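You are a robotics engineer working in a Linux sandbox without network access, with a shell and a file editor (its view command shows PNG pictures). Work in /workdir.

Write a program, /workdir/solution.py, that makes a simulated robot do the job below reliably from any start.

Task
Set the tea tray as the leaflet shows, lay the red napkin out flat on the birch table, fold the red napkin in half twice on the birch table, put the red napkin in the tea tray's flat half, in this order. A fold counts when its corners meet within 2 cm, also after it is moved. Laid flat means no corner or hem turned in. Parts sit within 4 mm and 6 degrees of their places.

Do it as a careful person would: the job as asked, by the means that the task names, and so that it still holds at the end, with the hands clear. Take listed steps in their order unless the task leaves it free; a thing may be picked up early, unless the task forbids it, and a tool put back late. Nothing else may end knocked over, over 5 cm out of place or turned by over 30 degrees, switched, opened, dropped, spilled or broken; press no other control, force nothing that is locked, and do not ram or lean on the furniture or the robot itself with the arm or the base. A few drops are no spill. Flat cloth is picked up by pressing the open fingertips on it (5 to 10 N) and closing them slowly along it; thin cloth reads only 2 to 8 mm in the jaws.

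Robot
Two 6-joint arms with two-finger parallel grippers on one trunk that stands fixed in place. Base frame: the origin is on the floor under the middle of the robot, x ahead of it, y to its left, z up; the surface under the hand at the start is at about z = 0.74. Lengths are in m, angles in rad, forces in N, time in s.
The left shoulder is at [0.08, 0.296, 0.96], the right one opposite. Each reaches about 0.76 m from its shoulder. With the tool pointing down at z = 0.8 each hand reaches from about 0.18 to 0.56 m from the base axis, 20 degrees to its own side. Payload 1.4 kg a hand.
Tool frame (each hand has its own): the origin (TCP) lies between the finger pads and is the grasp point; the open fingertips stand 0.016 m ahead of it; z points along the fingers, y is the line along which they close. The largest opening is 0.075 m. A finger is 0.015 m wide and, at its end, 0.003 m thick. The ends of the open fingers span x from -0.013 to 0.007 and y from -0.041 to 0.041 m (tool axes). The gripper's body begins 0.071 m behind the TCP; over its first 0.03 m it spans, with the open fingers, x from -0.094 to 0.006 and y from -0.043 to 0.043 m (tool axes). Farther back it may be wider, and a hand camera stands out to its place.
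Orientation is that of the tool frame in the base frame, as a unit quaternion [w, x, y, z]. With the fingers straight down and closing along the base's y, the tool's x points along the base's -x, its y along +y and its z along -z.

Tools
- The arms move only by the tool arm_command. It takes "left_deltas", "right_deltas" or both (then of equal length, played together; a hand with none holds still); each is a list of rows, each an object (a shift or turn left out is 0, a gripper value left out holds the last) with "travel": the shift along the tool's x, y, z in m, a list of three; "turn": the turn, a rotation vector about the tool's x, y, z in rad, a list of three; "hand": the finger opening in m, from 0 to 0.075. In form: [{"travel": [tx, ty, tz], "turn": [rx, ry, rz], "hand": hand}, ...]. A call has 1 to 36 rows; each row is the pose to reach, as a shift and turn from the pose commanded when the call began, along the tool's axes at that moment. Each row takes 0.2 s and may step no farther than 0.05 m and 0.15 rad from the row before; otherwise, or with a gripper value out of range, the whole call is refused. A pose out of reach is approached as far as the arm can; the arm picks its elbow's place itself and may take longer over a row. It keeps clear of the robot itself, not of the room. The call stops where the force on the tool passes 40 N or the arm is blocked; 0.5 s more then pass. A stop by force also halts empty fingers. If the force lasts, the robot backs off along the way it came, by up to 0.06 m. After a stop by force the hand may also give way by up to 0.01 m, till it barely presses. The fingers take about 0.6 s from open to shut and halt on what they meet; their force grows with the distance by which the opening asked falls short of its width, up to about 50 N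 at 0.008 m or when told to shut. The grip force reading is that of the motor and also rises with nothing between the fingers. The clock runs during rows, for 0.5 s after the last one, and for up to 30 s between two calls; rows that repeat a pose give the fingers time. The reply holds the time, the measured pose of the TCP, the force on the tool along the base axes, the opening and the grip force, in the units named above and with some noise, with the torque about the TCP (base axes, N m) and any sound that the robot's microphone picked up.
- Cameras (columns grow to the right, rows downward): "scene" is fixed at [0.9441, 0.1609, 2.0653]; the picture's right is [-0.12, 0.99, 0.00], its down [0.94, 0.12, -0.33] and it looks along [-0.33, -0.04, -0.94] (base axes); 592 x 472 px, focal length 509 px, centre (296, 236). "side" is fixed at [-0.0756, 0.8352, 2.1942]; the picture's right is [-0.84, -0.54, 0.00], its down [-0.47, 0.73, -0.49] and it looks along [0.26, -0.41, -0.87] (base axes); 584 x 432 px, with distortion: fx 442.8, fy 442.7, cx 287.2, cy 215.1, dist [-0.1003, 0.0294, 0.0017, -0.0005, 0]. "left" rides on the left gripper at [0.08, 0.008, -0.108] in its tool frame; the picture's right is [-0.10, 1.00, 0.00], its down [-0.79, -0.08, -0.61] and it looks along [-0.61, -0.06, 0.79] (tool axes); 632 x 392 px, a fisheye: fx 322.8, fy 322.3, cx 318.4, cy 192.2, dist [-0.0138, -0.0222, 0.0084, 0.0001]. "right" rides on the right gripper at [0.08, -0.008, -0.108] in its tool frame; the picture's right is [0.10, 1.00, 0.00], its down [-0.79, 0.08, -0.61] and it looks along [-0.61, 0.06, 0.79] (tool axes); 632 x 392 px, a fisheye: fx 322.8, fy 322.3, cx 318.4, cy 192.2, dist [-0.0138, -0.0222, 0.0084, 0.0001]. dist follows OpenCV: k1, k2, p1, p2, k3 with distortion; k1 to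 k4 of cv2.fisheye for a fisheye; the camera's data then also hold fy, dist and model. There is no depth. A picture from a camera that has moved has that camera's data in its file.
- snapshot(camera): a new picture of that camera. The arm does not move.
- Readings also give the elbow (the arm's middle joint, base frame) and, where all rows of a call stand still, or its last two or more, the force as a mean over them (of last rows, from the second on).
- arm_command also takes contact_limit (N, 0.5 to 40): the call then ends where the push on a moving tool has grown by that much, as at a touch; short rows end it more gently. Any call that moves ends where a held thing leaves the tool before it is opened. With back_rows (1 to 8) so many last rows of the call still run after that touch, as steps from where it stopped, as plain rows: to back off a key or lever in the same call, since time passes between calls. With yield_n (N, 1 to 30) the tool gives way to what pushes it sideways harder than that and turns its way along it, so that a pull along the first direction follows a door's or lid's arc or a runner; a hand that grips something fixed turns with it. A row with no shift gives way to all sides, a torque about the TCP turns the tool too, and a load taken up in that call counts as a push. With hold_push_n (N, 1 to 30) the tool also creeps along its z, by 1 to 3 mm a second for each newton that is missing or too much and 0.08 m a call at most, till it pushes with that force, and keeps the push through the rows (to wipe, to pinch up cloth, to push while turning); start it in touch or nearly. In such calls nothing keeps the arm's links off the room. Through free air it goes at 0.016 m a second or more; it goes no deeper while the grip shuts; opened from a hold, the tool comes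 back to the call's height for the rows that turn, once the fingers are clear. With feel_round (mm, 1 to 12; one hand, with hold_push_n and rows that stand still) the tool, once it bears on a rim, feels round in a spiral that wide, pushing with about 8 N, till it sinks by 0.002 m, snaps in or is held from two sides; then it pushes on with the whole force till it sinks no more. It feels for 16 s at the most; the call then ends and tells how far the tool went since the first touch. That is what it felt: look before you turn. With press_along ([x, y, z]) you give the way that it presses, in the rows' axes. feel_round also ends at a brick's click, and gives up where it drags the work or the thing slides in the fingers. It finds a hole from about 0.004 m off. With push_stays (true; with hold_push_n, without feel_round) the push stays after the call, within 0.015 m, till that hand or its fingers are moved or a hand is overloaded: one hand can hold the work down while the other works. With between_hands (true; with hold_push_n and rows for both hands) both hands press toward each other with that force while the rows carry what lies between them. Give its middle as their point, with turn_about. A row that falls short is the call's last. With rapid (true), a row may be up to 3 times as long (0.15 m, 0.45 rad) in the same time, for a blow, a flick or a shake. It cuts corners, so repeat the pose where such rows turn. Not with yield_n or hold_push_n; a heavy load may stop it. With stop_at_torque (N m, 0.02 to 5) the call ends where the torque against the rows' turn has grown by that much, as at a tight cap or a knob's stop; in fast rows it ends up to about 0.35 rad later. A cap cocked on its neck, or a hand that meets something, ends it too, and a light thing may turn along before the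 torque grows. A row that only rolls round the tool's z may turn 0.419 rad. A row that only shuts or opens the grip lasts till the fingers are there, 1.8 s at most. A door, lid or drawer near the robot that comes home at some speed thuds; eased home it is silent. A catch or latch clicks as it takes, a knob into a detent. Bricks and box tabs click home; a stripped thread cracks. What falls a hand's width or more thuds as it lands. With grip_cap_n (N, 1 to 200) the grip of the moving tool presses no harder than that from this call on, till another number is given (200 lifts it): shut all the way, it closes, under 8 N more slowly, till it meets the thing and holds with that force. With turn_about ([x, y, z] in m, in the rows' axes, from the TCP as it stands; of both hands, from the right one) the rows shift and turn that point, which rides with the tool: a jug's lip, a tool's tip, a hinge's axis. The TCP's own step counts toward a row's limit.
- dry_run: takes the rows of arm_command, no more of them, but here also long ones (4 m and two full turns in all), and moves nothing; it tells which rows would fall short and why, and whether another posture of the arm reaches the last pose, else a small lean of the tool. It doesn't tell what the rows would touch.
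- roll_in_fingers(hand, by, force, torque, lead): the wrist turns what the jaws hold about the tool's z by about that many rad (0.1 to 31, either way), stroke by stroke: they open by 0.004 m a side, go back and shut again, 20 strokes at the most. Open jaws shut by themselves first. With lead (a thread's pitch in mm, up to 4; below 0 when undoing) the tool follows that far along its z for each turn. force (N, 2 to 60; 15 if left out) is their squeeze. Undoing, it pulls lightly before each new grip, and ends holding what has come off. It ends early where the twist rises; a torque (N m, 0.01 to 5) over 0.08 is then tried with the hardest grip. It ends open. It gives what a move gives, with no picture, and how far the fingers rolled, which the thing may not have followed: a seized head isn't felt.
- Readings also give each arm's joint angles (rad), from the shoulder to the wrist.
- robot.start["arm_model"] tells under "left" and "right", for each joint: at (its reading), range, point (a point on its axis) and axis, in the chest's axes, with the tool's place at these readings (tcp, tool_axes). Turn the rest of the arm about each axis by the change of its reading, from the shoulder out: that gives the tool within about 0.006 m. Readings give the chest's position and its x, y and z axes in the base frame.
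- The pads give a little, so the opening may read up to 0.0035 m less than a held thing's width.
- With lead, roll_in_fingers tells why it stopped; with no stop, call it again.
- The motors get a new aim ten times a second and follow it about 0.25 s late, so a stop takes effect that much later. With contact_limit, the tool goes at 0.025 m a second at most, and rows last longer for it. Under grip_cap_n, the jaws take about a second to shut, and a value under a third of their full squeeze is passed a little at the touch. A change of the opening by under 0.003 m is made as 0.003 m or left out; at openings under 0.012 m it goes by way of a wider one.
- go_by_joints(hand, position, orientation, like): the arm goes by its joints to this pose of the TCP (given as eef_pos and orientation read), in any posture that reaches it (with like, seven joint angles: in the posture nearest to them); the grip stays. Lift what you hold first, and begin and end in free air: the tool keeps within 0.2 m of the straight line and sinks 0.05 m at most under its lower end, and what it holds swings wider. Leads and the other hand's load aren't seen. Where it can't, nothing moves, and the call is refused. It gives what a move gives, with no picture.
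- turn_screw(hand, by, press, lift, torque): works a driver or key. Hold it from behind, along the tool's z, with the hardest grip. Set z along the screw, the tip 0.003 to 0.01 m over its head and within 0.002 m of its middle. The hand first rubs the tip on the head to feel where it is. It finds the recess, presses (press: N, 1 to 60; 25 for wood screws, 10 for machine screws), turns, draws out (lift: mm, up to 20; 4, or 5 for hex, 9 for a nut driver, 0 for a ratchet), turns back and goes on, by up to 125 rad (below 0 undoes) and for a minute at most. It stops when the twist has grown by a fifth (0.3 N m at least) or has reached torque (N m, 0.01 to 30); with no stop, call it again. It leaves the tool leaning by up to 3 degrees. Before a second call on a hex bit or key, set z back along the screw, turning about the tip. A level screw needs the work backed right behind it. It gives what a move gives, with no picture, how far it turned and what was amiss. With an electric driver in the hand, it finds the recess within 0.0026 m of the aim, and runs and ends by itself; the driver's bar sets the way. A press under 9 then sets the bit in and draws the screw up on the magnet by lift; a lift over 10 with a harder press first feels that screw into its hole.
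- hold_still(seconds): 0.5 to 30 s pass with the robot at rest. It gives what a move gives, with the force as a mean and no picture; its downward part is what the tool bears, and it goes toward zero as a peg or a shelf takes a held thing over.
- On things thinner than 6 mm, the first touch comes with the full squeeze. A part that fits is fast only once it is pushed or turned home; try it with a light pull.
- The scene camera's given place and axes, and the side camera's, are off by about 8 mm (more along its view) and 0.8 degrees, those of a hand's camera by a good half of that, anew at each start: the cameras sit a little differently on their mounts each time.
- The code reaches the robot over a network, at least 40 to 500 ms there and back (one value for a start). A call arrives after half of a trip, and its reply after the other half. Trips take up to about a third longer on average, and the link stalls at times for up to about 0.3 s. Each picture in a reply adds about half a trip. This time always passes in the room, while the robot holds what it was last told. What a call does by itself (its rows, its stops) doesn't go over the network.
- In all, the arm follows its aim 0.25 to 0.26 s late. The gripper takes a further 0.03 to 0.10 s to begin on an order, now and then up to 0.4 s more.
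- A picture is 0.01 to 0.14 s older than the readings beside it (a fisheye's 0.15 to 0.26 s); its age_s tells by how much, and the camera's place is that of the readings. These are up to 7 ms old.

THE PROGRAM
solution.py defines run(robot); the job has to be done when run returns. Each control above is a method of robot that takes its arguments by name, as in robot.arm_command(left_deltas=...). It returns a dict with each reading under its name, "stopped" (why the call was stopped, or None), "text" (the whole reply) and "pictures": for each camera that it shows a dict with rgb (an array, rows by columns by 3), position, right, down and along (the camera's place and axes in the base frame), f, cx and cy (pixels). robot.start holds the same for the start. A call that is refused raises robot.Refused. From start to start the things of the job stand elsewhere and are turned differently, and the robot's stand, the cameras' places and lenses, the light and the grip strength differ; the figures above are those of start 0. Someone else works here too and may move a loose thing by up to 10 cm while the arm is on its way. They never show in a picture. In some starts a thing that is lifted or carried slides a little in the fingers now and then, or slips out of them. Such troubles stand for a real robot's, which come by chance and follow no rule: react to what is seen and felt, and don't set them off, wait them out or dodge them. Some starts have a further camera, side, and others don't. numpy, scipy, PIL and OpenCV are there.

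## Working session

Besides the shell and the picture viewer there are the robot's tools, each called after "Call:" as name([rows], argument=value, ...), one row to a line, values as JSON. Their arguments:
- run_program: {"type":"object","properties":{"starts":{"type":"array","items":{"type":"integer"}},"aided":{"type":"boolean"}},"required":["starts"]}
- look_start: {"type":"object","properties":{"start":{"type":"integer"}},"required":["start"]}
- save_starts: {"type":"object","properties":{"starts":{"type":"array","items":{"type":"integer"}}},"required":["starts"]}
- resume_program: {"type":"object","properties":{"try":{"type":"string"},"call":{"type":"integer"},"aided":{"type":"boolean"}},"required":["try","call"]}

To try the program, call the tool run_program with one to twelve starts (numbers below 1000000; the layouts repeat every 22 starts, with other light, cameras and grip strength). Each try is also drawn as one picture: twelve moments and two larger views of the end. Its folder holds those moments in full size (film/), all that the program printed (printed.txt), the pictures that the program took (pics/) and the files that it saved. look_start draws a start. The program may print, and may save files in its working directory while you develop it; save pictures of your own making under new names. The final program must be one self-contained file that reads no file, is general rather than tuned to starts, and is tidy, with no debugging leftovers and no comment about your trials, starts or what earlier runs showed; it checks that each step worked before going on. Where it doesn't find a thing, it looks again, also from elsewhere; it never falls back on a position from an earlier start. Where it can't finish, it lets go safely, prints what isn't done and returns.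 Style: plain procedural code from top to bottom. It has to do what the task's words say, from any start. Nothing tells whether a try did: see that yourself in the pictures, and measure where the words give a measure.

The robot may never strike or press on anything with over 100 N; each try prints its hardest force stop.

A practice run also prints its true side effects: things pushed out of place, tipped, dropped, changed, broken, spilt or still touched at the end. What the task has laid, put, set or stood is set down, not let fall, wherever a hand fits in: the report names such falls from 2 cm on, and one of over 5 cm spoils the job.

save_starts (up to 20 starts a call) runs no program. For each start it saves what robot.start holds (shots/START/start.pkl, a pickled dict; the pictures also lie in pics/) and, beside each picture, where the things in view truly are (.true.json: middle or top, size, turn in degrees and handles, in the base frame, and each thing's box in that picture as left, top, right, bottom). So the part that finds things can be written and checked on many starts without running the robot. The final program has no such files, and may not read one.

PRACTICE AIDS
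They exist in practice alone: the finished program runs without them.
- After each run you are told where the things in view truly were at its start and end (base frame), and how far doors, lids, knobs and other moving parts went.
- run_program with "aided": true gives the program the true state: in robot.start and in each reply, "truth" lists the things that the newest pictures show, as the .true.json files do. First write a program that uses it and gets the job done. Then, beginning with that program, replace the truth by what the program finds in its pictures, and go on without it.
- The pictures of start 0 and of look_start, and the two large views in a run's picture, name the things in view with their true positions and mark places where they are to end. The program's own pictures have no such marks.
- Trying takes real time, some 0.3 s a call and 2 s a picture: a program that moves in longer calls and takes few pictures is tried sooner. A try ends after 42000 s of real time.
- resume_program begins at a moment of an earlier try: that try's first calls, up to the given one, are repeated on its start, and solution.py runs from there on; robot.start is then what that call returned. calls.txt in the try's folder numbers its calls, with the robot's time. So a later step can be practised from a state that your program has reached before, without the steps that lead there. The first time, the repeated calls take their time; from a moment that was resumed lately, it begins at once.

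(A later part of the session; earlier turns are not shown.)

View /workdir/v/a.png

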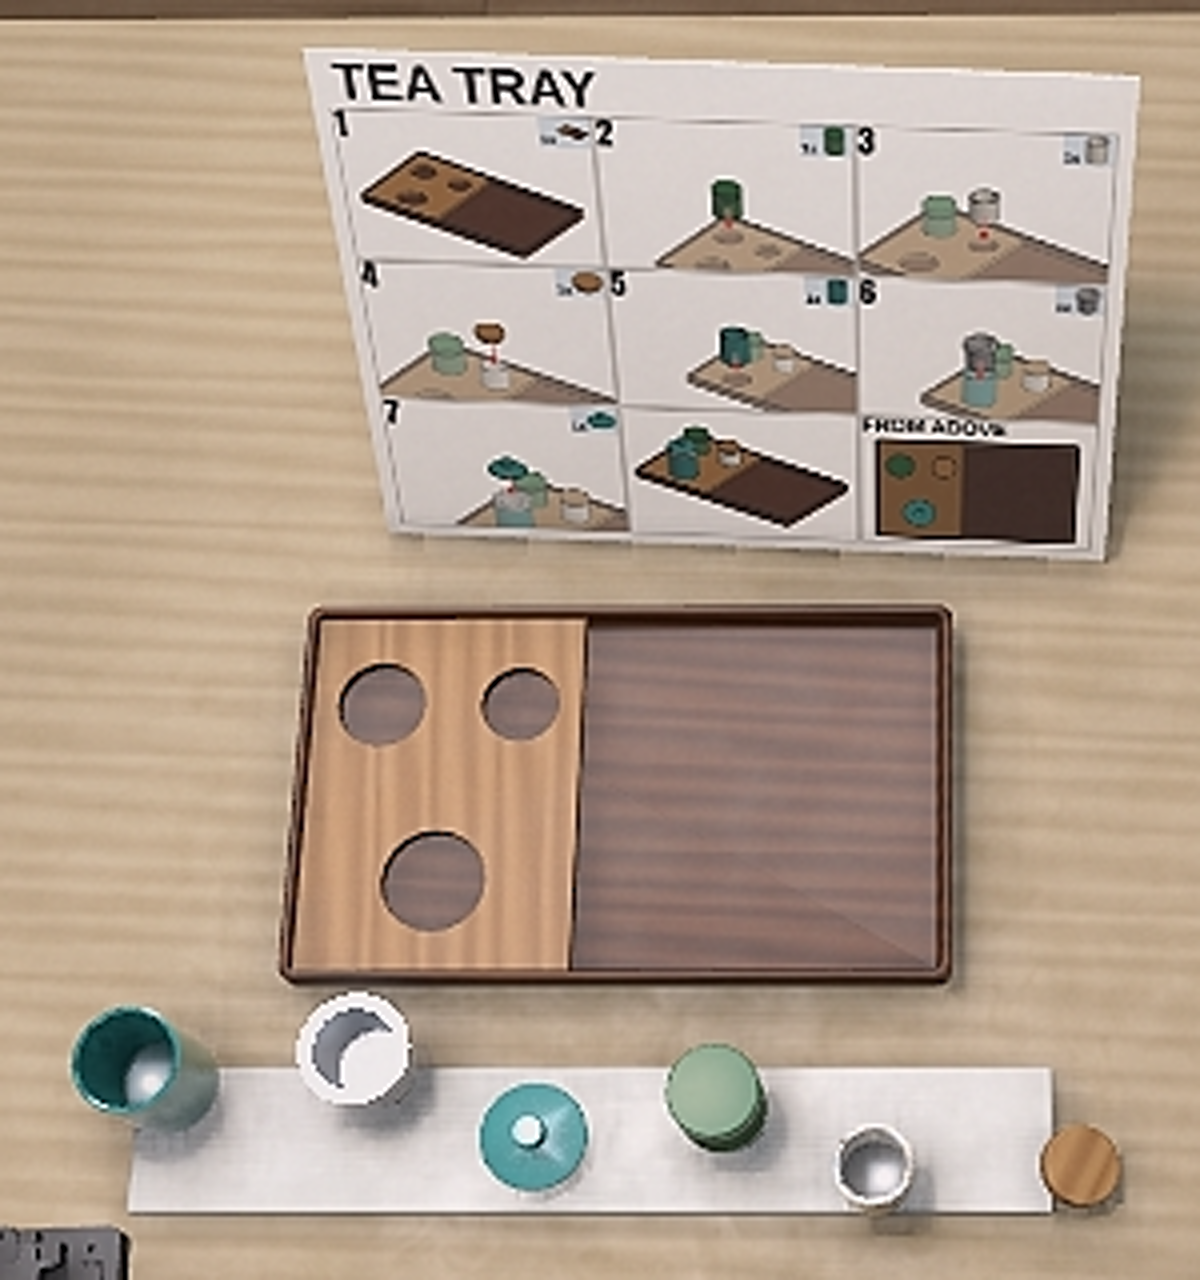

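```bash
cd /workdir
cat > kin.py <<'E'
import numpy as np
from scipy.spatial.transform import Rotation as Rot
IDX=[0,1,3,4,5,6]
def rot(v):
    v=np.asarray(v,float); a=np.linalg.norm(v)
    if a<1e-12: return np.eye(3)
    k=v/a; K=np.array([[0,-k[2],k[1]],[k[2],0,-k[0]],[-k[1],k[0],0]])
    return np.eye(3)+np.sin(a)*K+(1-np.cos(a))*K@K
def fk(m,q,chest=np.array([0,0,0.96])):
    R=np.eye(3); t=np.zeros(3); pts=[];axs=[]
    for j,i in enumerate(IDX):
        p=R@np.array(m['point'][i])+t; a=R@np.array(m['axis'][i]); a/=np.linalg.norm(a)
        pts.append(p+chest);axs.append(a)
        Q=rot(a*(q[j]-m['at'][i])); R=Q@R; t=Q@(t-p)+p
    return R@np.array(m['tcp'])+t+chest, R@np.array(m['tool_axes']).T, np.array(pts), np.array(axs)
def ik(m,p,R,q0=None):
    lo=np.array([m['range'][i][0] for i in IDX]); hi=np.array([m['range'][i][1] for i in IDX])
    q=np.array([m['at'][i] for i in IDX]) if q0 is None else q0.copy()
    for it in range(80):
        pp,RR,pts,axs=fk(m,q)
        e=np.r_[p-pp,0.3*Rot.from_matrix(R@RR.T).as_rotvec()]
        if np.linalg.norm(e)<1e-4: break
        J=np.vstack([np.cross(axs,pp-pts).T,0.3*axs.T])
        dq=J.T@np.linalg.solve(J@J.T+1e-4*np.eye(6),e)
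        q=np.clip(q+dq*min(1,0.3/np.abs(dq).max()),lo,hi)
    return q,np.linalg.norm(e)
DOWN=np.diag([-1.,1,-1])
def tool(az,lean,roll=0):
    return rot([0,0,az])@rot([0,-lean,0])@DOWN@rot([0,0,roll])
if __name__=='__main__':
    import pickle
    s=pickle.load(open('shots/0/start.pkl','rb')); m=s['arm_model']['left']
    np.set_printoptions(precision=4,suppress=True)
    print(fk(m,np.array([0,0,np.pi/2,0,np.pi/2,0])))
    for z in (0.755,0.79,0.84,0.9):
      for lean in (-20,0,10,20,30,40,45,50,55,60,70):
        ok=[r for r in np.arange(0.05,0.85,0.01) if ik(m,np.array([0.06+r,0.3,z]),tool(0,np.radians(lean)),np.array([0,0.5,1.5,0,1.57,0]))[1]<1e-3]
        print(z,lean,(round(min(ok),2),round(max(ok),2)) if ok else None)
E
python3 kin.py; python3 -c "import mujoco" ; python3 -c "import numba"; python3 -c "import matplotlib"; python3 -c "import torch"; which gcc g++; python3 --version
```

```text
(array([0.5654, 0.2999, 1.2401]), array([[ 0.    ,  0.0001,  1.    ],
       [-0.    ,  1.    , -0.0001],
       [-1.    , -0.0001,  0.0001]]), array([[0.06  , 0.3   , 0.9191],
       [0.08  , 0.3   , 0.96  ],
       [0.08  , 0.3   , 1.224 ],
       [0.325 , 0.3   , 1.284 ],
       [0.3991, 0.2999, 1.3236],
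       [0.4343, 0.3   , 1.284 ]]), array([[ 0.    ,  0.    , -1.    ],
       [ 0.0001,  1.    ,  0.    ],
       [ 0.0001,  1.    , -0.    ],
       [ 0.0001,  1.    , -0.    ],
       [-0.    ,  0.    ,  1.    ],
       [-1.    ,  0.0001, -0.0001]]))
0.755 -20 (np.float64(0.05), np.float64(0.4))
0.755 0 (np.float64(0.06), np.float64(0.49))
0.755 10 (np.float64(0.1), np.float64(0.53))
0.755 20 (np.float64(0.14), np.float64(0.57))
0.755 30 (np.float64(0.19), np.float64(0.61))
0.755 40 (np.float64(0.23), np.float64(0.65))
0.755 45 (np.float64(0.25), np.float64(0.67))
0.755 50 (np.float64(0.26), np.float64(0.69))
0.755 55 (np.float64(0.28), np.float64(0.7))
0.755 60 (np.float64(0.32), np.float64(0.72))
0.755 70 (np.float64(0.42), np.float64(0.74))
0.79 -20 (np.float64(0.05), np.float64(0.39))
0.79 0 (np.float64(0.05), np.float64(0.48))
0.79 10 (np.float64(0.06), np.float64(0.53))
0.79 20 (np.float64(0.11), np.float64(0.57))
0.79 30 (np.float64(0.17), np.float64(0.61))
0.79 40 (np.float64(0.22), np.float64(0.65))
0.79 45 (np.float64(0.24), np.float64(0.67))
0.79 50 (np.float64(0.26), np.float64(0.69))
0.79 55 (np.float64(0.28), np.float64(0.7))
0.79 60 (np.float64(0.29), np.float64(0.72))
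0.79 70 (np.float64(0.38), np.float64(0.74))
0.84 -20 (np.float64(0.05), np.float64(0.37))
0.84 0 (np.float64(0.05), np.float64(0.47))
0.84 10 (np.float64(0.05), np.float64(0.52))
0.84 20 (np.float64(0.05), np.float64(0.56))
0.84 30 (np.float64(0.07), np.float64(0.6))
0.84 40 (np.float64(0.12), np.float64(0.65))
0.84 45 (np.float64(0.19), np.float64(0.67))
0.84 50 (np.float64(0.23), np.float64(0.68))
0.84 55 (np.float64(0.26), np.float64(0.7))
0.84 60 (np.float64(0.29), np.float64(0.72))
0.84 70 (np.float64(0.32), np.float64(0.74))
0.9 -20 (np.float64(0.05), np.float64(0.33))
0.9 0 (np.float64(0.05), np.float64(0.45))
0.9 10 (np.float64(0.05), np.float64(0.5))
0.9 20 (np.float64(0.05), np.float64(0.54))
0.9 30 (np.float64(0.05), np.float64(0.59))
0.9 40 (np.float64(0.09), np.float64(0.63))
0.9 45 (np.float64(0.11), np.float64(0.65))
0.9 50 (np.float64(0.14), np.float64(0.67))
0.9 55 (np.float64(0.16), np.float64(0.69))
0.9 60 (np.float64(0.18), np.float64(0.71))
0.9 70 (np.float64(0.29), np.float64(0.74))
Python 3.13.15Traceback (most recent call last):
  File "<string>", line 1, in <module>
    import numba
ModuleNotFoundError: No module named 'numba'
Traceback (most recent call last):
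  File "<string>", line 1, in <module>
    import matplotlib
ModuleNotFoundError: No module named 'matplotlib'
Traceback (most recent call last):
  File "<string>", line 1, in <module>
    import torch
ModuleNotFoundError: No module named 'torch'
which: no gcc in (/usr/local/sbin:/usr/local/bin:/usr/sbin:/usr/bin:/sbin:/bin)
which: no g++ in (/usr/local/sbin:/usr/local/bin:/usr/sbin:/usr/bin:/sbin:/bin)
```

```bash
cd /workdir; cat > solution.py <<'E'
import time, os, sys
import numpy as np
def run(robot):
    print(os.getcwd(), os.listdir('.'), sys.version, __file__ if '__file__' in globals() else None)
    print([a for a in dir(robot) if not a.startswith('_')])
    print(robot.start.keys())
    print(robot.start.get('truth'))
    t=time.time()
    r=robot.arm_command(left_deltas=[{"travel":[0,0,-0.01*i]} for i in range(1,6)])
    print(time.time()-t, r.keys(), list(r['pictures']), r['text'], r.get('truth'))
    t=time.time()
    r=robot.snapshot(camera='left')
    print(time.time()-t, r.keys(), list(r['pictures']), r['text'])
    t=time.time()
    r=robot.hold_still(seconds=5)
    print(time.time()-t, r.keys(), list(r['pictures']), r['text'])
    t=time.time()
    r=robot.dry_run(left_deltas=[{"travel":[-0.4,0,0]}])
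    print(time.time()-t, r)
    t=time.time()
    r=robot.arm_command(left_deltas=[{"travel":[0,0,0],"hand":0.0}]*10, right_deltas=[{"hand":0.03}]*10)
    print(time.time()-t, list(r['pictures']), r['text'])
    try:
        import kin
        print('import ok')
    except Exception as e: print(e)
E
```

```text
(no output)
```

Call:
run_program(starts=[0], aided=true)

```text
start 0: the program ran to its end; ended at 12 s after 5 calls; force stops 0; side effects: none; picture: runs/003_start0/film.png
truly, at the start (base frame, m): wooden tea tray middle [0.516, 0.351, 0.751], turned -86.0 degrees; tea cup middle [0.338, 0.543, 0.784], turned 59.0 degrees; mint tea tin middle [0.294, 0.283, 0.778], turned -112.0 degrees; sugar pot middle [0.341, 0.213, 0.77], turned 107.0 degrees; tea infuser middle [0.315, 0.46, 0.775], turned -90.0 degrees; cup lid middle [0.315, 0.37, 0.763], turned -90.0 degrees; sugar pot lid middle [0.285, 0.121, 0.757], turned -139.0 degrees; red napkin middle [0.42, -0.223, 0.756], its own corners [[0.445, -0.117, 0.765], [0.452, -0.228, 0.741], [0.47, -0.364, 0.75], [0.321, -0.165, 0.741]], 35% lying open; birch table top [0.63, 0.17, 0.74], turned -90.0 degrees; tea tray's flat half top [0.522, 0.274, 0.745], turned -86.0 degrees; drying board middle [0.315, 0.34, 0.744], turned -90.0 degrees
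truly, at the end (base frame, m): wooden tea tray middle [0.516, 0.351, 0.751], turned -86.0 degrees; tea cup middle [0.338, 0.543, 0.784], turned 59.0 degrees; mint tea tin middle [0.294, 0.283, 0.778], turned -112.0 degrees; sugar pot middle [0.341, 0.213, 0.77], turned 107.0 degrees; tea infuser middle [0.315, 0.46, 0.775], turned -90.0 degrees; cup lid middle [0.315, 0.37, 0.763], turned -90.0 degrees; sugar pot lid middle [0.285, 0.121, 0.757], turned -139.0 degrees; red napkin middle [0.42, -0.223, 0.756], its own corners [[0.445, -0.117, 0.765], [0.452, -0.228, 0.741], [0.47, -0.364, 0.75], [0.321, -0.165, 0.741]], 35% lying open; birch table top [0.63, 0.17, 0.74], turned -90.0 degrees; tea tray's flat half top [0.522, 0.274, 0.745], turned -86.0 degrees; drying board middle [0.315, 0.34, 0.744], turned -90.0 degrees
 0, 'foot_top_z': [0.74, 0.762]}, {'name': 'tea cup', 'centre': [0.338, 0.543, 0.784], 'size': [0.056, 0.056, 0.072], 'yaw': 59.0, 'tilt': 0, 'foot_top_z': [0.748, 0.82]}, {'name': 'mint tea tin', 'centre': [0.294, 0.283, 0.778], 'size': [0.049, 0.049, 0.06], 'yaw': -112.0, 'tilt': 0, 'foot_top_z': [0.748, 0.808]}, {'name': 'sugar pot', 'centre': [0.341, 0.213, 0.77], 'size': [0.042, 0.042, 0.044], 'yaw': 107.0, 'tilt': 0, 'foot_top_z': [0.748, 0.792]}, {'name': 'tea infuser', 'centre': [0.315, 0.46, 0.775], 'size': [0.058, 0.058, 0.054], 'yaw': -90.0, 'tilt': 0, 'foot_top_z': [0.748, 0.802]}, {'name': 'cup lid', 'centre': [0.315, 0.37, 0.763], 'size': [0.058, 0.058, 0.03], 'yaw': -90.0, 'tilt': 0, 'foot_top_z': [0.748, 0.778]}, {'name': 'sugar pot lid', 'centre': [0.285, 0.121, 0.757], 'size': [0.043, 0.043, 0.018], 'yaw': -139.0, 'tilt': 0, 'foot_top_z': [0.748, 0.766]}, {'name': 'red napkin', 'centre': [0.42, -0.223, 0.756], 'corners': [[0.317, -0.302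, 0.741], [0.47, -0.364, 0.75], [0.494, -0.148, 0.741], [0.321, -0.165, 0.741]], 'top_z': 0.794, 'own_corners': [[0.445, -0.117, 0.765], [0.452, -0.228, 0.741], [0.47, -0.364, 0.75], [0.321, -0.165, 0.741]], 'lies_open': 0.35}, {'name': 'birch table', 'top': [0.63, 0.17, 0.74], 'size': [1.18, 0.78], 'yaw': -90.0}, {'name': "tea tray's flat half", 'top': [0.522, 0.274, 0.745], 'size': [0.2, 0.204], 'yaw': -86.0}, {'name': 'drying board', 'centre': [0.315, 0.34, 0.744], 'size': [0.5, 0.08, 0.008], 'yaw': -90.0, 'tilt': 0, 'foot_top_z': [0.74, 0.748]}], 'pictures': {}}
1.9105839729309082 [] t: 11.4
left_eef_pos: [0.3087, 0.2495, 1.0062]
left_orientation: [0.006, 0.005, 1.0, 0.002]
left_ft_force: [3.3, -0.8, -0.5]
left_mean force: [2.23, -0.21, -0.46]
left_moment: [-0.03, -0.05, -0.02]
left_width: 0.0
left_grip_force: 36.4
left_joint angles: [0.176, 0.089, 0.0, 1.627, 1.415, 1.578, 0.164]
left_elbow: [0.1029, 0.292, 1.2231]
right_eef_pos: [0.2726, -0.0144, 0.9845]
right_orientation: [0.0, -0.005, 1.0, 0.007]
right_ft_force: [0.7, -0.8, -0.4]
right_mean force: [-0.14, -0.14, -0.13]
right_moment: [-0.02, -0.03, 0.0]
right_width: 0.0296
right_grip_force: 0.0
right_joint angles: [0.836, 0.433, 0.0, 1.278, 1.421, 1.56, 0.826]
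right_elbow: [0.1479, -0.2029, 1.2001]
left joints allow a turn about the tool's z of: [2.269, -1.92]
right joints allow a turn about the tool's z of: [1.222, -2.967]
chest position: [-0.0001, 0.0001, 0.9601]
chest axes: [[1.0, 0.0, 0.0], [0.0, 1.0, 0.0], [0.0, 0.0, 1.0]]
No module named 'kin'
```

```bash
cd /workdir; ls runs runs/*; cut -c1-700 runs/003_start0/printed.txt | head -80; cat runs/003_start0/calls.txt
```

```text
runs:
003_start0

runs/003_start0:
calls.txt
film
film.png
pics
printed.txt
solution.py
/workdir/runs/003_start0 ['.link', 'solution.py', 'printed.txt', 'pics'] 3.13.15 (main, Aug  5 2026, 12:25:43) [GCC 15.3.0] solution.py
['Refused', 'start']
dict_keys(['stopped', 'text', 't', 'left_eef_pos', 'left_orientation', 'left_ft_force', 'left_moment', 'left_width', 'left_grip_force', 'left_joint angles', 'left_elbow', 'right_eef_pos', 'right_orientation', 'right_ft_force', 'right_moment', 'right_width', 'right_grip_force', 'right_joint angles', 'right_elbow', 'chest position', 'chest axes', 'truth', 'pictures', 'arm_model'])
[{'name': 'wooden tea tray', 'centre': [0.516, 0.351, 0.751], 'size': [0.37, 0.22, 0.022], 'yaw': -86.0, 'tilt': 0, 'foot_top_z': [0.74, 0.762]}, {'name': 'tea cup', 'centre': [0.338, 0.543, 0.784], 'size': [0.056, 0.056, 0.072], 'yaw': 59.0, 'tilt': 0, 'foot_top_z': [0.748, 0.82]}, {'name': 'mint tea tin', 'centre': [0.294, 0.283, 0.778], 'size': [0.049, 0.049, 0.06], 'yaw': -112.0, 'tilt': 0, 'foot_top_z': [0.748, 0.808]}, {'name': 'sugar pot', 'centre': [0.341, 0.213, 0.77], 'size': [0.042, 0.042, 0.044], 'yaw': 107.0, 'tilt': 0, 'foot_top_z': [0.748, 0.792]}, {'name': 'tea infuser', 'centre': [0.315, 0.46, 0.775], 'size': [0.058, 0.058, 0.054], 'yaw': -90.0, 'tilt': 0, 'foot_top_z': [0.7
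1.184514045715332 dict_keys(['stopped', 'text', 't', 'left_eef_pos', 'left_orientation', 'left_ft_force', 'left_moment', 'left_width', 'left_grip_force', 'left_joint angles', 'left_elbow', 'right_eef_pos', 'right_orientation', 'right_ft_force', 'right_moment', 'right_width', 'right_grip_force', 'right_joint angles', 'right_elbow', "left joints allow a turn about the tool's z of", 'chest position', 'chest axes', 'truth', 'pictures']) [] t: 1.7
left_eef_pos: [0.3106, 0.2495, 1.0054]
left_orientation: [0.01, 0.005, 1.0, 0.002]
left_ft_force: [-3.1, 0.0, -2.9]
left_moment: [-0.02, -0.06, 0.01]
left_width: 0.075
left_grip_force: 0.0
left_joint angles: [0.175, 0.089, 0.0, 1.628, 1.407, 1.578, 0.164]
left_elbow: [0.1029, 0.292, 1.2231]
right_eef_pos: [0.2726, -0.0146, 0.9844]
right_orientation: [-0.001, -0.005, 1.0, 0.006]
right_ft_force: [-0.6, -1.0, -0.3]
right_moment: [-0.02, 0.01, 0.03]
right_width: 0.075
right_grip_force: 0.1
right_joint angles: [0.836, 0.433, 0.0, 1.278, 1.421, 1.562, 0.826]
right_elbow: [0.1479, -0.2029, 1.2001]
left joints allow a turn about the tool's z of: [2.269, -1.92]
chest position: [-0.0001, 0.0001, 0.9601]
chest axes: [[1.0, 0.0, 0.0], [0.0, 1.0, 0.0], [0.0, 0.0, 1.0]] [{'name': 'wooden tea tray', 'centre': [0.516, 0.351, 0.751], 'size': [0.37, 0.22, 0.022], 'yaw': -86.0, 'tilt': 0, 'foot_top_z': [0.74, 0.762]}, {'name': 'tea cup', 'centre': [0.338, 0.543, 0.784], 'size': [0.056, 0.056, 0.072], 'yaw': 59.0, 'tilt': 0, 'foot_top_z': [0.748, 0.82]}, {'name': 'mint tea tin', 'centre': [0.294, 0.283, 0.778], 'size': [0.049, 0.049, 0.06], 'yaw': -112.0, 'tilt': 0, 'foot_top_z': [0.748, 0.808]}, {'name': 'sugar pot', 'centre': [0.341, 0.213, 0.77], 'size': [0.042, 0.042, 0.044], 'yaw': 107.0, 'tilt': 0, 'foot_top_z': [0.748, 0.792]}, {'name': 'tea infuser',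 'centre': [0.315, 0.46, 0.775], 'size': [0
1.1331243515014648 dict_keys(['stopped', 'text', 'taken', 'truth', 'pictures']) ['left'] taken
3.4363441467285156 dict_keys(['stopped', 'text', 't', 'left_eef_pos', 'left_orientation', 'left_ft_force', 'left_mean force', 'left_moment', 'left_width', 'left_grip_force', 'left_joint angles', 'left_elbow', 'right_eef_pos', 'right_orientation', 'right_ft_force', 'right_mean force', 'right_moment', 'right_width', 'right_grip_force', 'right_joint angles', 'right_elbow', 'chest position', 'chest axes', 'truth', 'pictures']) [] t: 8.0
left_eef_pos: [0.3087, 0.2495, 1.006]
left_orientation: [0.005, 0.005, 1.0, 0.002]
left_ft_force: [-2.3, 0.3, -3.2]
left_mean force: [-2.46, 0.29, -2.85]
left_moment: [-0.03, -0.04, -0.02]
left_width: 0.075
left_grip_force: 0.0
left_joint angles: [0.176, 0.089, 0.0, 1.627, 1.415, 1.578, 0.164]
left_elbow: [0.1029, 0.292, 1.2231]
right_eef_pos: [0.2726, -0.0145, 0.9844]
right_orientation: [0.0, -0.005, 1.0, 0.007]
right_ft_force: [-0.4, -1.2, -0.2]
right_mean force: [-0.72, -0.51, -0.57]
right_moment: [-0.01, 0.01, -0.02]
right_width: 0.075
right_grip_force: 0.1
right_joint angles: [0.836, 0.433, 0.0, 1.278, 1.421, 1.56, 0.826]
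right_elbow: [0.1479, -0.2029, 1.2001]
chest position: [-0.0001, 0.0001, 0.9601]
chest axes: [[1.0, 0.0, 0.0], [0.0, 1.0, 0.0], [0.0, 0.0, 1.0]]
0.3773345947265625 {'stopped': None, 'text': 'left hand would fall short: row 1 (row 1: joint 4 at its end (1 is at the shoulder); short by 0.307 m and 0.0 rad; no clear posture reaches the last pose from here)', 'left hand would fall short': 'row 1 (row 1: joint 4 at its end (1 is at the shoulder); short by 0.307 m and 0.0 rad; no clear posture reaches the last pose from here)', 'truth': [{'name': 'wooden tea tray', 'centre': [0.516, 0.351, 0.751], 'size': [0.37, 0.22, 0.022], 'yaw': -86.0, 'tilt': 0, 'foot_top_z': [0.74, 0.762]}, {'name': 'tea cup', 'centre': [0.338, 0.543, 0.784], 'size': [0.056, 0.056, 0.072], 'yaw': 59.0, 'tilt': 0, 'foot_top_z': [0.748, 0.82]}, {'name': 'mint tea tin',
1.9105839729309082 [] t: 11.4
left_eef_pos: [0.3087, 0.2495, 1.0062]
left_orientation: [0.006, 0.005, 1.0, 0.002]
left_ft_force: [3.3, -0.8, -0.5]
left_mean force: [2.23, -0.21, -0.46]
left_moment: [-0.03, -0.05, -0.02]
left_width: 0.0
left_grip_force: 36.4
left_joint angles: [0.176, 0.089, 0.0, 1.627, 1.415, 1.578, 0.164]
left_elbow: [0.1029, 0.292, 1.2231]
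right_eef_pos: [0.2726, -0.0144, 0.9845]
right_orientation: [0.0, -0.005, 1.0, 0.007]
right_ft_force: [0.7, -0.8, -0.4]
right_mean force: [-0.14, -0.14, -0.13]
right_moment: [-0.02, -0.03, 0.0]
right_width: 0.0296
right_grip_force: 0.0
right_joint angles: [0.836, 0.433, 0.0, 1.278, 1.421, 1.56, 0.826]
right_elbow: [0.1479, -0.2029, 1.2001]
left joints allow a turn about the tool's z of: [2.269, -1.92]
right joints allow a turn about the tool's z of: [1.222, -2.967]
chest position: [-0.0001, 0.0001, 0.9601]
chest axes: [[1.0, 0.0, 0.0], [0.0, 1.0, 0.0], [0.0, 0.0, 1.0]]
No module named 'kin'
1 1.7 s arm_command
2 2.0 s snapshot
3 8.0 s hold_still
4 8.3 s dry_run
5 11.4 s arm_command
```

```bash
cd /workdir; ls runs/003_start0/pics runs/003_start0/film; python3 -c "import mujoco; print(mujoco.__version__)"; mkdir -p exp; cat > exp/base.py <<'E'
import numpy as np, cv2, pickle
from scipy.spatial.transform import Rotation
np.set_printoptions(precision=4,suppress=True,linewidth=160)
DOWN=np.diag([-1.,1,-1])
S={'log':[]}
def rot(v): return Rotation.from_rotvec(np.asarray(v,float)).as_matrix()
def rotvec(R): return Rotation.from_matrix(R).as_rotvec()
def tool(az,lean,roll=0): return rot([0,0,az])@rot([0,-lean,0])@DOWN@rot([0,0,roll])
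def read(h):
    r=S['r']; w,x,y,z=r[h+'_orientation']
    return np.array(r[h+'_eef_pos']),Rotation.from_quat([x,y,z,w]).as_matrix()
def init(robot):
    S['robot']=robot; S['r']=robot.start
    S['cmd']={h:read(h) for h in('left','right')}
    S['log'].append(('start',dict(robot.start)))
def play(paths,grip=None,**kw):
    n=max(len(p) for p in paths.values())
    for a in range(0,n,36):
        args={}
        for h,path in paths.items():
            path=path+[path[-1]]*(n-len(path))
            p0,R0=S['cmd'][h]
            rows=[{'travel':[float(v) for v in R0.T@(w[0]-p0)],'turn':[float(v) for v in rotvec(R0.T@w[1])]} for w in path[a:a+36]]
            for row,w in zip(rows,path[a:a+36]):
                if len(w)>2: row['hand']=float(w[2])
            if grip is not None: rows[0]['hand']=float(grip)
            args[h+'_deltas']=rows
            S['cmd'][h]=path[a:a+36][-1][:2]
        r=S['r']=S['robot'].arm_command(**args,**kw)
        S['log'].append(('move',r,dict(S['cmd'])))
        if r['stopped']:
            print('stopped',r['stopped'])
            for h in paths: S['cmd'][h]=read(h)
            break
    return r
def line(a,b,step=0.03,turn=0.1,n=None):
    d=rotvec(b[1]@a[1].T)
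    n=n or max(1,int(np.ceil(max(np.linalg.norm(b[0]-a[0])/step,np.linalg.norm(d)/turn))))
    return [(a[0]+(b[0]-a[0])*s,rot(d*s)@a[1]) for s in np.arange(1,n+1)/n]
def go(h,p,R=None,step=0.03,settle=2,**kw):
    R=S['cmd'][h][1] if R is None else R
    path=line(S['cmd'][h],(np.array(p,float),R),step)
    return play({h:path+[path[-1]]*settle},**kw)
def snap(c):
    r=S['robot'].snapshot(camera=c)
    S['log'].append(('snap',c,r['pictures'][c],S['r'],r.get('truth'),dict(S['cmd'])))
    return r['pictures'][c]
def truth(name):
    for e in S['log'][::-1]:
        t=e[4] if e[0]=='snap' else e[1].get('truth')
        for a in t or []:
            if a['name']==name: return a
def show(h,tag=''):
    p,R=read(h); c=S['cmd'][h]; r=S['r']
    print(tag,'t',r['t'],h,p,'err mm',np.round((p-c[0])*1000,1),'deg',np.round(np.degrees(rotvec(R@c[1].T)),1),'F',r[h+'_ft_force'],'w',r[h+'_width'],r[h+'_grip_force'])
def save(): pickle.dump(S['log'],open('log.pkl','wb'))
E
cat > exp/e1.py <<'E'
def run(robot):
    init(robot)
    D=np.radians
    tr=np.array(truth('wooden tea tray')['centre'])
    x,y=tr[:2]
    go('right',[0.25,-0.3,1.0])
    k=0
    for p,az,lean,roll in [((x-0.10,y+0.08,0.96),0,-10,0),((x-0.05,y+0.1,0.88),0,0,0),((x-0.1,y,0.90),0,0,0),((x-0.1,y+0.2,0.90),0,0,-30),((x-0.1,y-0.05,0.90),0,0,30),
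        ((x-0.02,y+0.1,0.86),10,25,0),((x+0.04,y+0.14,0.85),15,40,0),((x+0.04,y+0.06,0.81),10,40,0),((x-0.04,y+0.1,0.87),10,20,0),((x-0.1,y+0.1,0.95),10,0,0),
        ((x-0.2,y+0.1,0.95),10,-20,0),((x-0.2,y-0.1,0.95),-20,-20,0),((x-0.2,y-0.1,0.88),-20,0,0),((x-0.2,y-0.1,0.88),-20,30,0),((x-0.10,y+0.08,0.96),0,-10,0)]:
        r=go('left',p,tool(D(az),D(lean),D(roll)),settle=3); show('left',k); snap('left'); k+=1
    for n in ['tea cup','tea infuser','cup lid','mint tea tin','sugar pot','sugar pot lid']:
        t=truth(n); c=np.array(t['centre']); az=np.arctan2(c[1]-0.3,c[0]-0.06)
        go('left',[c[0],c[1],0.9],tool(az,D(10)))
        go('left',[c[0],c[1],t['foot_top_z'][1]+0.05],tool(az,D(10)),settle=3); show('left',n); snap('left')
        R=tool(az,D(42))
        go('left',np.array([c[0],c[1],t['foot_top_z'][1]+0.02])-R[:,2]*0.03,R,settle=3); show('left',n); snap('left')
        go('left',[c[0],c[1],0.9],tool(az,D(10)),settle=0)
    snap('scene')
    save()
E
cat exp/base.py exp/e1.py > solution.py
```

```text
runs/003_start0/film:
00_0s.png
01_0s.png
02_0s.png
03_8s.png
04_8s.png
05_8s.png
06_8s.png
07_8s.png
08_8s.png
09_12s.png
10_12s.png
11_12s.png

runs/003_start0/pics:
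000_left.json
000_left.png
000_right.json
000_right.png
000_scene.json
000_scene.png
000_side.json
000_side.png
002_left.json
002_left.png
3.10.0
```

Call:
run_program(starts=[5,3,13], aided=true)

```text
start 5: the program ran to its end; ended at 83 s after 68 calls; force stops 0; side effects: none; picture: runs/004_start5/film.png
truly, at the start (base frame, m): wooden tea tray middle [0.61, 0.28, 0.751], turned -90.0 degrees; tea cup middle [0.445, 0.522, 0.784], turned 81.0 degrees; mint tea tin middle [0.431, 0.219, 0.778], turned 89.0 degrees; sugar pot middle [0.395, 0.136, 0.77], turned -2.0 degrees; tea infuser middle [0.454, 0.409, 0.775], turned -5.0 degrees; cup lid middle [0.415, 0.32, 0.763], turned -90.0 degrees; sugar pot lid middle [0.399, 0.028, 0.753], turned -24.0 degrees; red napkin middle [0.483, -0.246, 0.756], its own corners [[0.554, -0.147, 0.747], [0.507, -0.269, 0.74], [0.499, -0.416, 0.741], [0.391, -0.176, 0.741]], 38% lying open; birch table top [0.73, 0.12, 0.74], turned -90.0 degrees; tea tray's flat half top [0.61, 0.204, 0.745], turned -90.0 degrees; drying board middle [0.415, 0.29, 0.744], turned -90.0 degrees
truly, at the end (base frame, m): wooden tea tray middle [0.61, 0.28, 0.751], turned -90.0 degrees; tea cup middle [0.445, 0.522, 0.784], turned 81.0 degrees; mint tea tin middle [0.431, 0.219, 0.778], turned 89.0 degrees; sugar pot middle [0.395, 0.136, 0.77], turned -2.0 degrees; tea infuser middle [0.454, 0.409, 0.775], turned -5.0 degrees; cup lid middle [0.415, 0.32, 0.763], turned -90.0 degrees; sugar pot lid middle [0.399, 0.028, 0.753], turned -24.0 degrees; red napkin middle [0.483, -0.246, 0.756], its own corners [[0.554, -0.147, 0.747], [0.507, -0.269, 0.74], [0.499, -0.416, 0.741], [0.391, -0.176, 0.741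]], 38% lying open; birch table top [0.73, 0.12, 0.74], turned -90.0 degrees; tea tray's flat half top [0.61, 0.204, 0.745], turned -90.0 degrees; drying board middle [0.415, 0.29, 0.744], turned -90.0 degrees; moisture meter middle [0.35, -0.667, 0.91], turned 90.0 degrees; copper watering jug middle [0.138, -0.731, 0.962], turned -70.0 degrees
.5, -3.5, 0.6] w 0.075 0.0
7 t 21.4 left [0.5445 0.3939 0.8367] err mm [-105.5   53.9   26.7] deg [ 0.2 -4.3 -0.4] F [-0.4, 0.1, 3.6] w 0.075 0.0
8 t 23.4 left [0.4612 0.4367 0.8874] err mm [-108.8   56.7   17.4] deg [ 0.9 -4.6  0.6] F [0.4, -1.0, -3.2] w 0.075 0.1
9 t 25.4 left [0.3954 0.433  0.9644] err mm [-114.6   53.    14.4] deg [-0.  -5.1  0.6] F [-5.9, -2.8, -3.2] w 0.075 0.0
10 t 27.4 left [0.2972 0.4322 0.9541] err mm [-112.8   52.2    4.1] deg [ 0.2 -5.1  0.7] F [6.4, 2.8, -0.1] w 0.075 0.0
11 t 30.0 left [0.2961 0.2346 0.9537] err mm [-113.9   54.6    3.7] deg [ 0.3 -5.2 -0.2] F [-5.7, 2.3, -1.7] w 0.075 0.1
12 t 32.1 left [0.2993 0.2361 0.8853] err mm [-110.7   56.1    5.3] deg [ 0.9 -4.1  0.5] F [4.4, -1.9, 0.7] w 0.075 0.0
13 t 34.5 left [0.2989 0.236  0.8845] err mm [-111.1   56.     4.5] deg [ 0.8 -4.   0.8] F [2.8, -2.7, 2.2] w 0.075 0.0
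14 t 37.3 left [0.395  0.412  0.9744] err mm [-115.    52.    14.4] deg [ 0.1 -5.3  0.3] F [-9.3, -2.5, -4.2] w 0.075 0.0
tea cup t 41.3 left [0.3329 0.5768 0.8809] err mm [-112.1   54.8   10.9] deg [ 0.6 -4.1 -0.2] F [-0.1, 1.3, 2.3] w 0.075 0.0
tea cup t 43.7 left [0.3156 0.5652 0.8689] err mm [-112.    53.2    6.6] deg [ 0.3 -3.5  0.1] F [3.4, 3.0, -2.4] w 0.075 0.1
tea infuser t 48.9 left [0.346  0.4618 0.8639] err mm [-108.    52.8   11.9] deg [-0.  -4.6 -0.3] F [-0.8, 0.5, 2.9] w 0.075 0.1
tea infuser t 51.3 left [0.3245 0.4582 0.8511] err mm [-110.2   54.6    6.8] deg [ 0.2 -3.6  0.6] F [3.2, 0.8, -1.6] w 0.075 0.1
cup lid t 56.6 left [0.3081 0.3723 0.8356] err mm [-106.9   52.3    7.6] deg [-0.  -4.5 -0.2] F [0.7, 0.5, 2.3] w 0.075 0.0
cup lid t 58.2 left [0.2923 0.3741 0.8263] err mm [-102.7   55.2    6. ] deg [-0.3  6.6  1. ] F [1.4, -0.3, 1.0] w 0.075 0.0
mint tea tin t 63.4 left [0.3334 0.2747 0.8631] err mm [-97.6  55.7   5.1] deg [ 0.1  5.3 -0.1] F [0.4, 0.9, 2.9] w 0.075 0.0
mint tea tin t 65.8 left [0.3131 0.2794 0.8554] err mm [-98.3  56.1   5.1] deg [0.3 6.1 0.8] F [4.0, -1.1, 1.1] w 0.075 0.0
sugar pot t 71.0 left [0.2971 0.1912 0.8517] err mm [-97.9  55.2   9.7] deg [ 0.   5.4 -0.2] F [0.5, 0.2, 2.9] w 0.075 0.0
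sugar pot t 73.5 left [0.2782 0.2011 0.8433] err mm [-98.8  56.3   9. ] deg [0.6 5.9 0.2] F [4.0, -0.7, 1.6] w 0.075 0.1
sugar pot lid t 78.8 left [0.3008 0.0837 0.832 ] err mm [-98.2  55.7  11. ] deg [-0.2  5.4  0.1] F [1.2, 0.9, 2.9] w 0.075 0.0
sugar pot lid t 81.2 left [0.2819 0.0962 0.8214] err mm [-101.4   55.6    8.1] deg [ 0.2  6.  -0.3] F [2.1, -0.1, -1.8] w 0.075 0.1

start 3: the program ran to its end; ended at 114 s after 68 calls; force stops 1, the hardest at 54 N; side effects: none; picture: runs/004_start3/film.png
truly, at the start (base frame, m): wooden tea tray middle [0.51, 0.28, 0.751], turned -90.0 degrees; tea cup middle [0.337, 0.496, 0.784], turned 13.0 degrees; mint tea tin middle [0.315, 0.234, 0.778], turned -90.0 degrees; sugar pot middle [0.315, 0.154, 0.77], turned -90.0 degrees; tea infuser middle [0.315, 0.41, 0.775], turned -90.0 degrees; cup lid middle [0.35, 0.333, 0.763], turned 3.0 degrees; sugar pot lid middle [0.315, 0.077, 0.757], turned -90.0 degrees; red napkin middle [0.444, -0.316, 0.758], its own corners [[0.508, -0.225, 0.765], [0.483, -0.339, 0.741], [0.423, -0.467, 0.741], [0.383, -0.219, 0.741]], 35% lying open; birch table top [0.63, 0.12, 0.74], turned -90.0 degrees; tea tray's flat half top [0.51, 0.204, 0.745], turned -90.0 degrees; drying board middle [0.315, 0.29, 0.744], turned -90.0 degrees
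truly, at the end (base frame, m): wooden tea tray middle [0.51, 0.28, 0.751], turned -90.0 degrees; tea cup middle [0.337, 0.496, 0.784], turned 13.0 degrees; mint tea tin middle [0.315, 0.234, 0.778], turned -90.0 degrees; sugar pot middle [0.315, 0.154, 0.77], turned -90.0 degrees; tea infuser middle [0.315, 0.41, 0.775], turned -90.0 degrees; cup lid middle [0.35, 0.333, 0.763], turned 3.0 degrees; sugar pot lid middle [0.315, 0.077, 0.757], turned -90.0 degrees; red napkin middle [0.444, -0.316, 0.758], its own corners [[0.508, -0.225, 0.765], [0.483, -0.339, 0.741], [0.423, -0.467, 0.741], [0.383, -0.219, 0.741]], 35% lying open; birch table top [0.63, 0.12, 0.74], turned -90.0 degrees; tea tray's flat half top [0.51, 0.204, 0.745], turned -90.0 degrees; drying board middle [0.315, 0.29, 0.744], turned -90.0 degrees; moisture meter middle [0.25, -0.667, 0.91], turned 90.0 degrees
7, 2.4] w 0.075 0.1
8 t 31.3 left [0.4626 0.3668 0.8708] err mm [ -7.4 -13.2   0.8] deg [ 0.1 -1.8  0.5] F [2.5, 0.3, -2.7] w 0.075 0.1
9 t 34.3 left [0.4009 0.3644 0.9506] err mm [ -9.1 -15.6   0.6] deg [ 0.5 -2.   0.4] F [-5.9, -2.5, -2.2] w 0.075 0.1
10 t 37.3 left [0.3014 0.3639 0.9472] err mm [ -8.6 -16.1  -2.8] deg [-0.1 -2.   0.4] F [6.8, 1.0, 0.4] w 0.075 0.0
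11 t 40.9 left [0.2999 0.1649 0.9483] err mm [-10.1 -15.1  -1.7] deg [-0.  -1.9 -0.8] F [-7.1, 3.7, -1.8] w 0.075 0.0
12 t 43.8 left [0.2988 0.1649 0.8785] err mm [-11.2 -15.1  -1.5] deg [-0.1 -0.6 -0.7] F [5.9, -2.9, 0.5] w 0.075 0.0
13 t 47.2 left [0.2988 0.165  0.8765] err mm [-11.2 -15.   -3.5] deg [ 0.2 -0.6 -0.8] F [5.2, -1.5, 0.3] w 0.075 0.1
14 t 51.0 left [0.3994 0.3449 0.9606] err mm [-10.6 -15.1   0.6] deg [-0.4 -2.2  0.5] F [-9.2, -1.6, -3.8] w 0.075 0.1
tea cup t 56.6 left [0.3258 0.4815 0.8717] err mm [-11.2 -14.5   1.7] deg [ 0.4 -0.9 -0.6] F [-1.3, 1.0, 2.0] w 0.075 0.0
tea cup t 59.9 left [0.3092 0.4696 0.8603] err mm [-11.4 -14.8  -2. ] deg [ 0.1 -0.5 -0.4] F [3.9, 2.1, 1.0] w 0.075 0.0
tea infuser t 66.5 left [0.3053 0.3949 0.8509] err mm [ -9.7 -15.1  -1.1] deg [-0.2 -1.3 -0.4] F [-0.6, 0.0, 2.6] w 0.075 0.0
tea infuser t 69.9 left [0.2875 0.3865 0.8407] err mm [ -9.1 -15.5  -3.6] deg [-0.3 -0.  -0.6] F [2.5, 3.4, 0.7] w 0.075 0.1
cup lid t 76.7 left [0.3407 0.3177 0.8274] err mm [ -9.3 -15.3  -0.6] deg [-0.6 -0.6 -0.6] F [-3.0, 1.1, 1.6] w 0.075 0.0
stopped stopped in row 8 (left hand): the force on the tool passed its limit at 54 N (the readings are from after the stop) (hand on the robot's body); the commanded pose is now the measured one
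cup lid t 80.0 left [0.3128 0.3156 0.8185] err mm [0. 0. 0.] deg [0. 0. 0.] F [0.2, -1.7, 5.0] w 0.075 0.0
mint tea tin t 86.7 left [0.3137 0.233  0.8623] err mm [-1.3 -1.   4.3] deg [-0.5  0.3 -0.5] F [0.4, 1.4, 3.5] w 0.075 0.1
mint tea tin t 90.1 left [0.2932 0.2378 0.8518] err mm [-2.4 -1.2  1.5] deg [-0.4  0.7 -0.5] F [3.8, 0.5, 0.4] w 0.075 0.1
sugar pot t 96.8 left [0.3133 0.1527 0.8472] err mm [-1.7 -1.3  5.2] deg [-0.2  0.2 -0.5] F [0.0, 1.4, 3.6] w 0.075 0.0
sugar pot t 100.1 left [0.2945 0.1634 0.8363] err mm [-3.1 -0.6  2. ] deg [-0.1  0.8 -0.5] F [3.0, -0.1, 2.0] w 0.075 0.1
sugar pot lid t 107.0 left [0.3131 0.0774 0.8228] err mm [-1.9  0.4  6.8] deg [-0.2  0.3 -0.1] F [0.0, -0.2, 2.8] w 0.075 0.0
sugar pot lid t 110.3 left [0.298  0.0898 0.8103] err mm [-1.9 -0.4  2. ] deg [ 0.3  1.  -0.1] F [4.2, -2.2, -2.3] w 0.075 0.1

start 13: the program ran to its end; ended at 97 s after 68 calls; force stops 0; side effects: none; picture: runs/004_start13/film.png
truly, at the start (base frame, m): wooden tea tray middle [0.569, 0.284, 0.751], turned -89.0 degrees; tea cup middle [0.348, 0.529, 0.784], turned -12.0 degrees; mint tea tin middle [0.327, 0.224, 0.778], turned -50.0 degrees; sugar pot middle [0.365, 0.154, 0.77], turned -90.0 degrees; tea infuser middle [0.397, 0.416, 0.775], turned -113.0 degrees; cup lid middle [0.375, 0.31, 0.763], turned 5.0 degrees; sugar pot lid middle [0.365, 0.077, 0.757], turned -90.0 degrees; red napkin middle [0.477, -0.283, 0.757], its own corners [[0.556, -0.195, 0.752], [0.523, -0.302, 0.741], [0.476, -0.438, 0.761], [0.38, -0.205, 0.741]], 37% lying open; birch table top [0.68, 0.12, 0.74], turned -90.0 degrees; tea tray's flat half top [0.569, 0.208, 0.745], turned -89.0 degrees; drying board middle [0.365, 0.29, 0.744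], turned -90.0 degrees
truly, at the end (base frame, m): wooden tea tray middle [0.569, 0.284, 0.751], turned -89.0 degrees; tea cup middle [0.348, 0.529, 0.784], turned -12.0 degrees; mint tea tin middle [0.33, 0.23, 0.778], turned -49.0 degrees; sugar pot middle [0.365, 0.154, 0.77], turned -90.0 degrees; tea infuser middle [0.397, 0.416, 0.775], turned -113.0 degrees; cup lid middle [0.375, 0.31, 0.763], turned 5.0 degrees; sugar pot lid middle [0.365, 0.077, 0.757], turned -90.0 degrees; red napkin middle [0.477, -0.283, 0.757], its own corners [[0.556, -0.195, 0.752], [0.523, -0.302, 0.741], [0.476, -0.438, 0.761], [0.38, -0.205, 0.741]], 37% lying open; birch table top [0.68, 0.12, 0.74], turned -90.0 degrees; tea tray's flat half top [0.569, 0.208, 0.745], turned -89.0 degrees; drying board middle [0.365, 0.29, 0.744], turned -90.0 degrees; moisture meter middle [0.3, -0.667, 0.91], turned 90.0 degrees
6 -3.  -0.2] F [-5.4, -3.6, 1.8] w 0.0751 0.0
7 t 24.7 left [0.5551 0.4106 0.8169] err mm [-53.9  66.6   6.9] deg [ 0.4 -3.3 -0.6] F [0.9, 1.3, 2.9] w 0.0751 0.1
8 t 27.1 left [0.4722 0.4525 0.8689] err mm [-56.8  68.5  -1.1] deg [ 0.4 -3.8  0.6] F [2.3, 0.5, -3.5] w 0.0751 0.1
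9 t 29.6 left [0.4098 0.4484 0.9485] err mm [-59.2  64.4  -1.5] deg [ 0.3 -4.5  0.7] F [-9.1, -4.5, -3.4] w 0.0751 0.0
10 t 32.0 left [0.3113 0.4501 0.9394] err mm [-57.7  66.1 -10.6] deg [ 0.3 -4.3  0.7] F [3.8, 1.1, -0.9] w 0.0751 0.0
11 t 35.0 left [0.308  0.2518 0.9387] err mm [-61.   67.8 -11.3] deg [ 0.3 -3.6 -0.5] F [-5.8, 2.2, -1.3] w 0.0751 0.0
12 t 37.5 left [0.3127 0.2525 0.8686] err mm [-56.3  68.5 -11.4] deg [ 1.1 -3.1  0.9] F [5.9, -2.5, 0.6] w 0.0751 0.0
13 t 40.3 left [0.3115 0.2523 0.8682] err mm [-57.5  68.3 -11.8] deg [ 0.6 -3.   0.7] F [4.3, -0.9, 1.0] w 0.0751 0.0
14 t 43.6 left [0.4084 0.4304 0.9572] err mm [-60.6  66.4  -2.8] deg [ 0.3 -4.6  0.3] F [-9.4, -2.5, -3.4] w 0.0751 0.0
tea cup t 48.3 left [0.2909 0.5962 0.8628] err mm [-57.1  67.2  -7.2] deg [ 0.4 -3.4 -0.2] F [-0.6, 0.7, 3.0] w 0.0751 0.1
tea cup t 51.2 left [0.2742 0.5826 0.8496] err mm [-58.1  66.1 -12.7] deg [ 0.2 -2.7 -0.1] F [2.7, 3.6, -2.0] w 0.0751 0.0
tea infuser t 57.2 left [0.3411 0.4819 0.8466] err mm [-55.9  65.9  -5.4] deg [-0.  -3.6 -0.1] F [0.1, 1.2, 2.5] w 0.0751 0.2
tea infuser t 60.1 left [0.3116 0.4737 0.8302] err mm [-66.4  64.2 -14.1] deg [-0.9 -0.   2. ] F [2.7, -2.1, 24.7] w 0.0751 0.0
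cup lid t 66.1 left [0.3202 0.3779 0.8196] err mm [-54.8  67.9  -8.4] deg [ 0.2 -3.5 -0.1] F [-0.6, 0.9, 2.8] w 0.0751 0.0
cup lid t 68.2 left [0.3077 0.3777 0.812 ] err mm [-47.2  68.3  -8.3] deg [-0.3  9.9  0.8] F [4.8, 0.3, -1.2] w 0.0751 0.0
mint tea tin t 74.1 left [0.2873 0.2929 0.8583] err mm [-39.7  68.9   0.3] deg [0.1 9.4 0.6] F [-0.3, -0.3, 2.5] w 0.0751 0.1
mint tea tin t 76.9 left [0.266  0.2985 0.8506] err mm [-41.7  69.    0.3] deg [ 0.1 10.   0.7] F [3.4, -0.1, 2.0] w 0.0751 0.1
sugar pot t 82.6 left [0.3239 0.2238 0.8357] err mm [-41.1  69.8  -6.3] deg [ 0.3  9.1 -0.1] F [-0.4, 1.1, 2.0] w 0.0751 0.1
sugar pot t 85.4 left [0.3031 0.2322 0.8286] err mm [-43.8  69.5  -5.7] deg [ 0.2 10.1  0.6] F [3.8, -1.5, 0.4] w 0.0751 0.2
sugar pot lid t 91.5 left [0.3188 0.1455 0.8092] err mm [-46.2  68.5  -6.8] deg [ 0.2  9.1 -0.3] F [-0.2, 0.2, 3.3] w 0.0751 0.0
sugar pot lid t 94.3 left [0.3015 0.159  0.8017] err mm [-47.3  70.2  -6.6] deg [ 0.6  9.6 -0.1] F [3.1, -3.4, -1.2] w 0.0751 0.1
```

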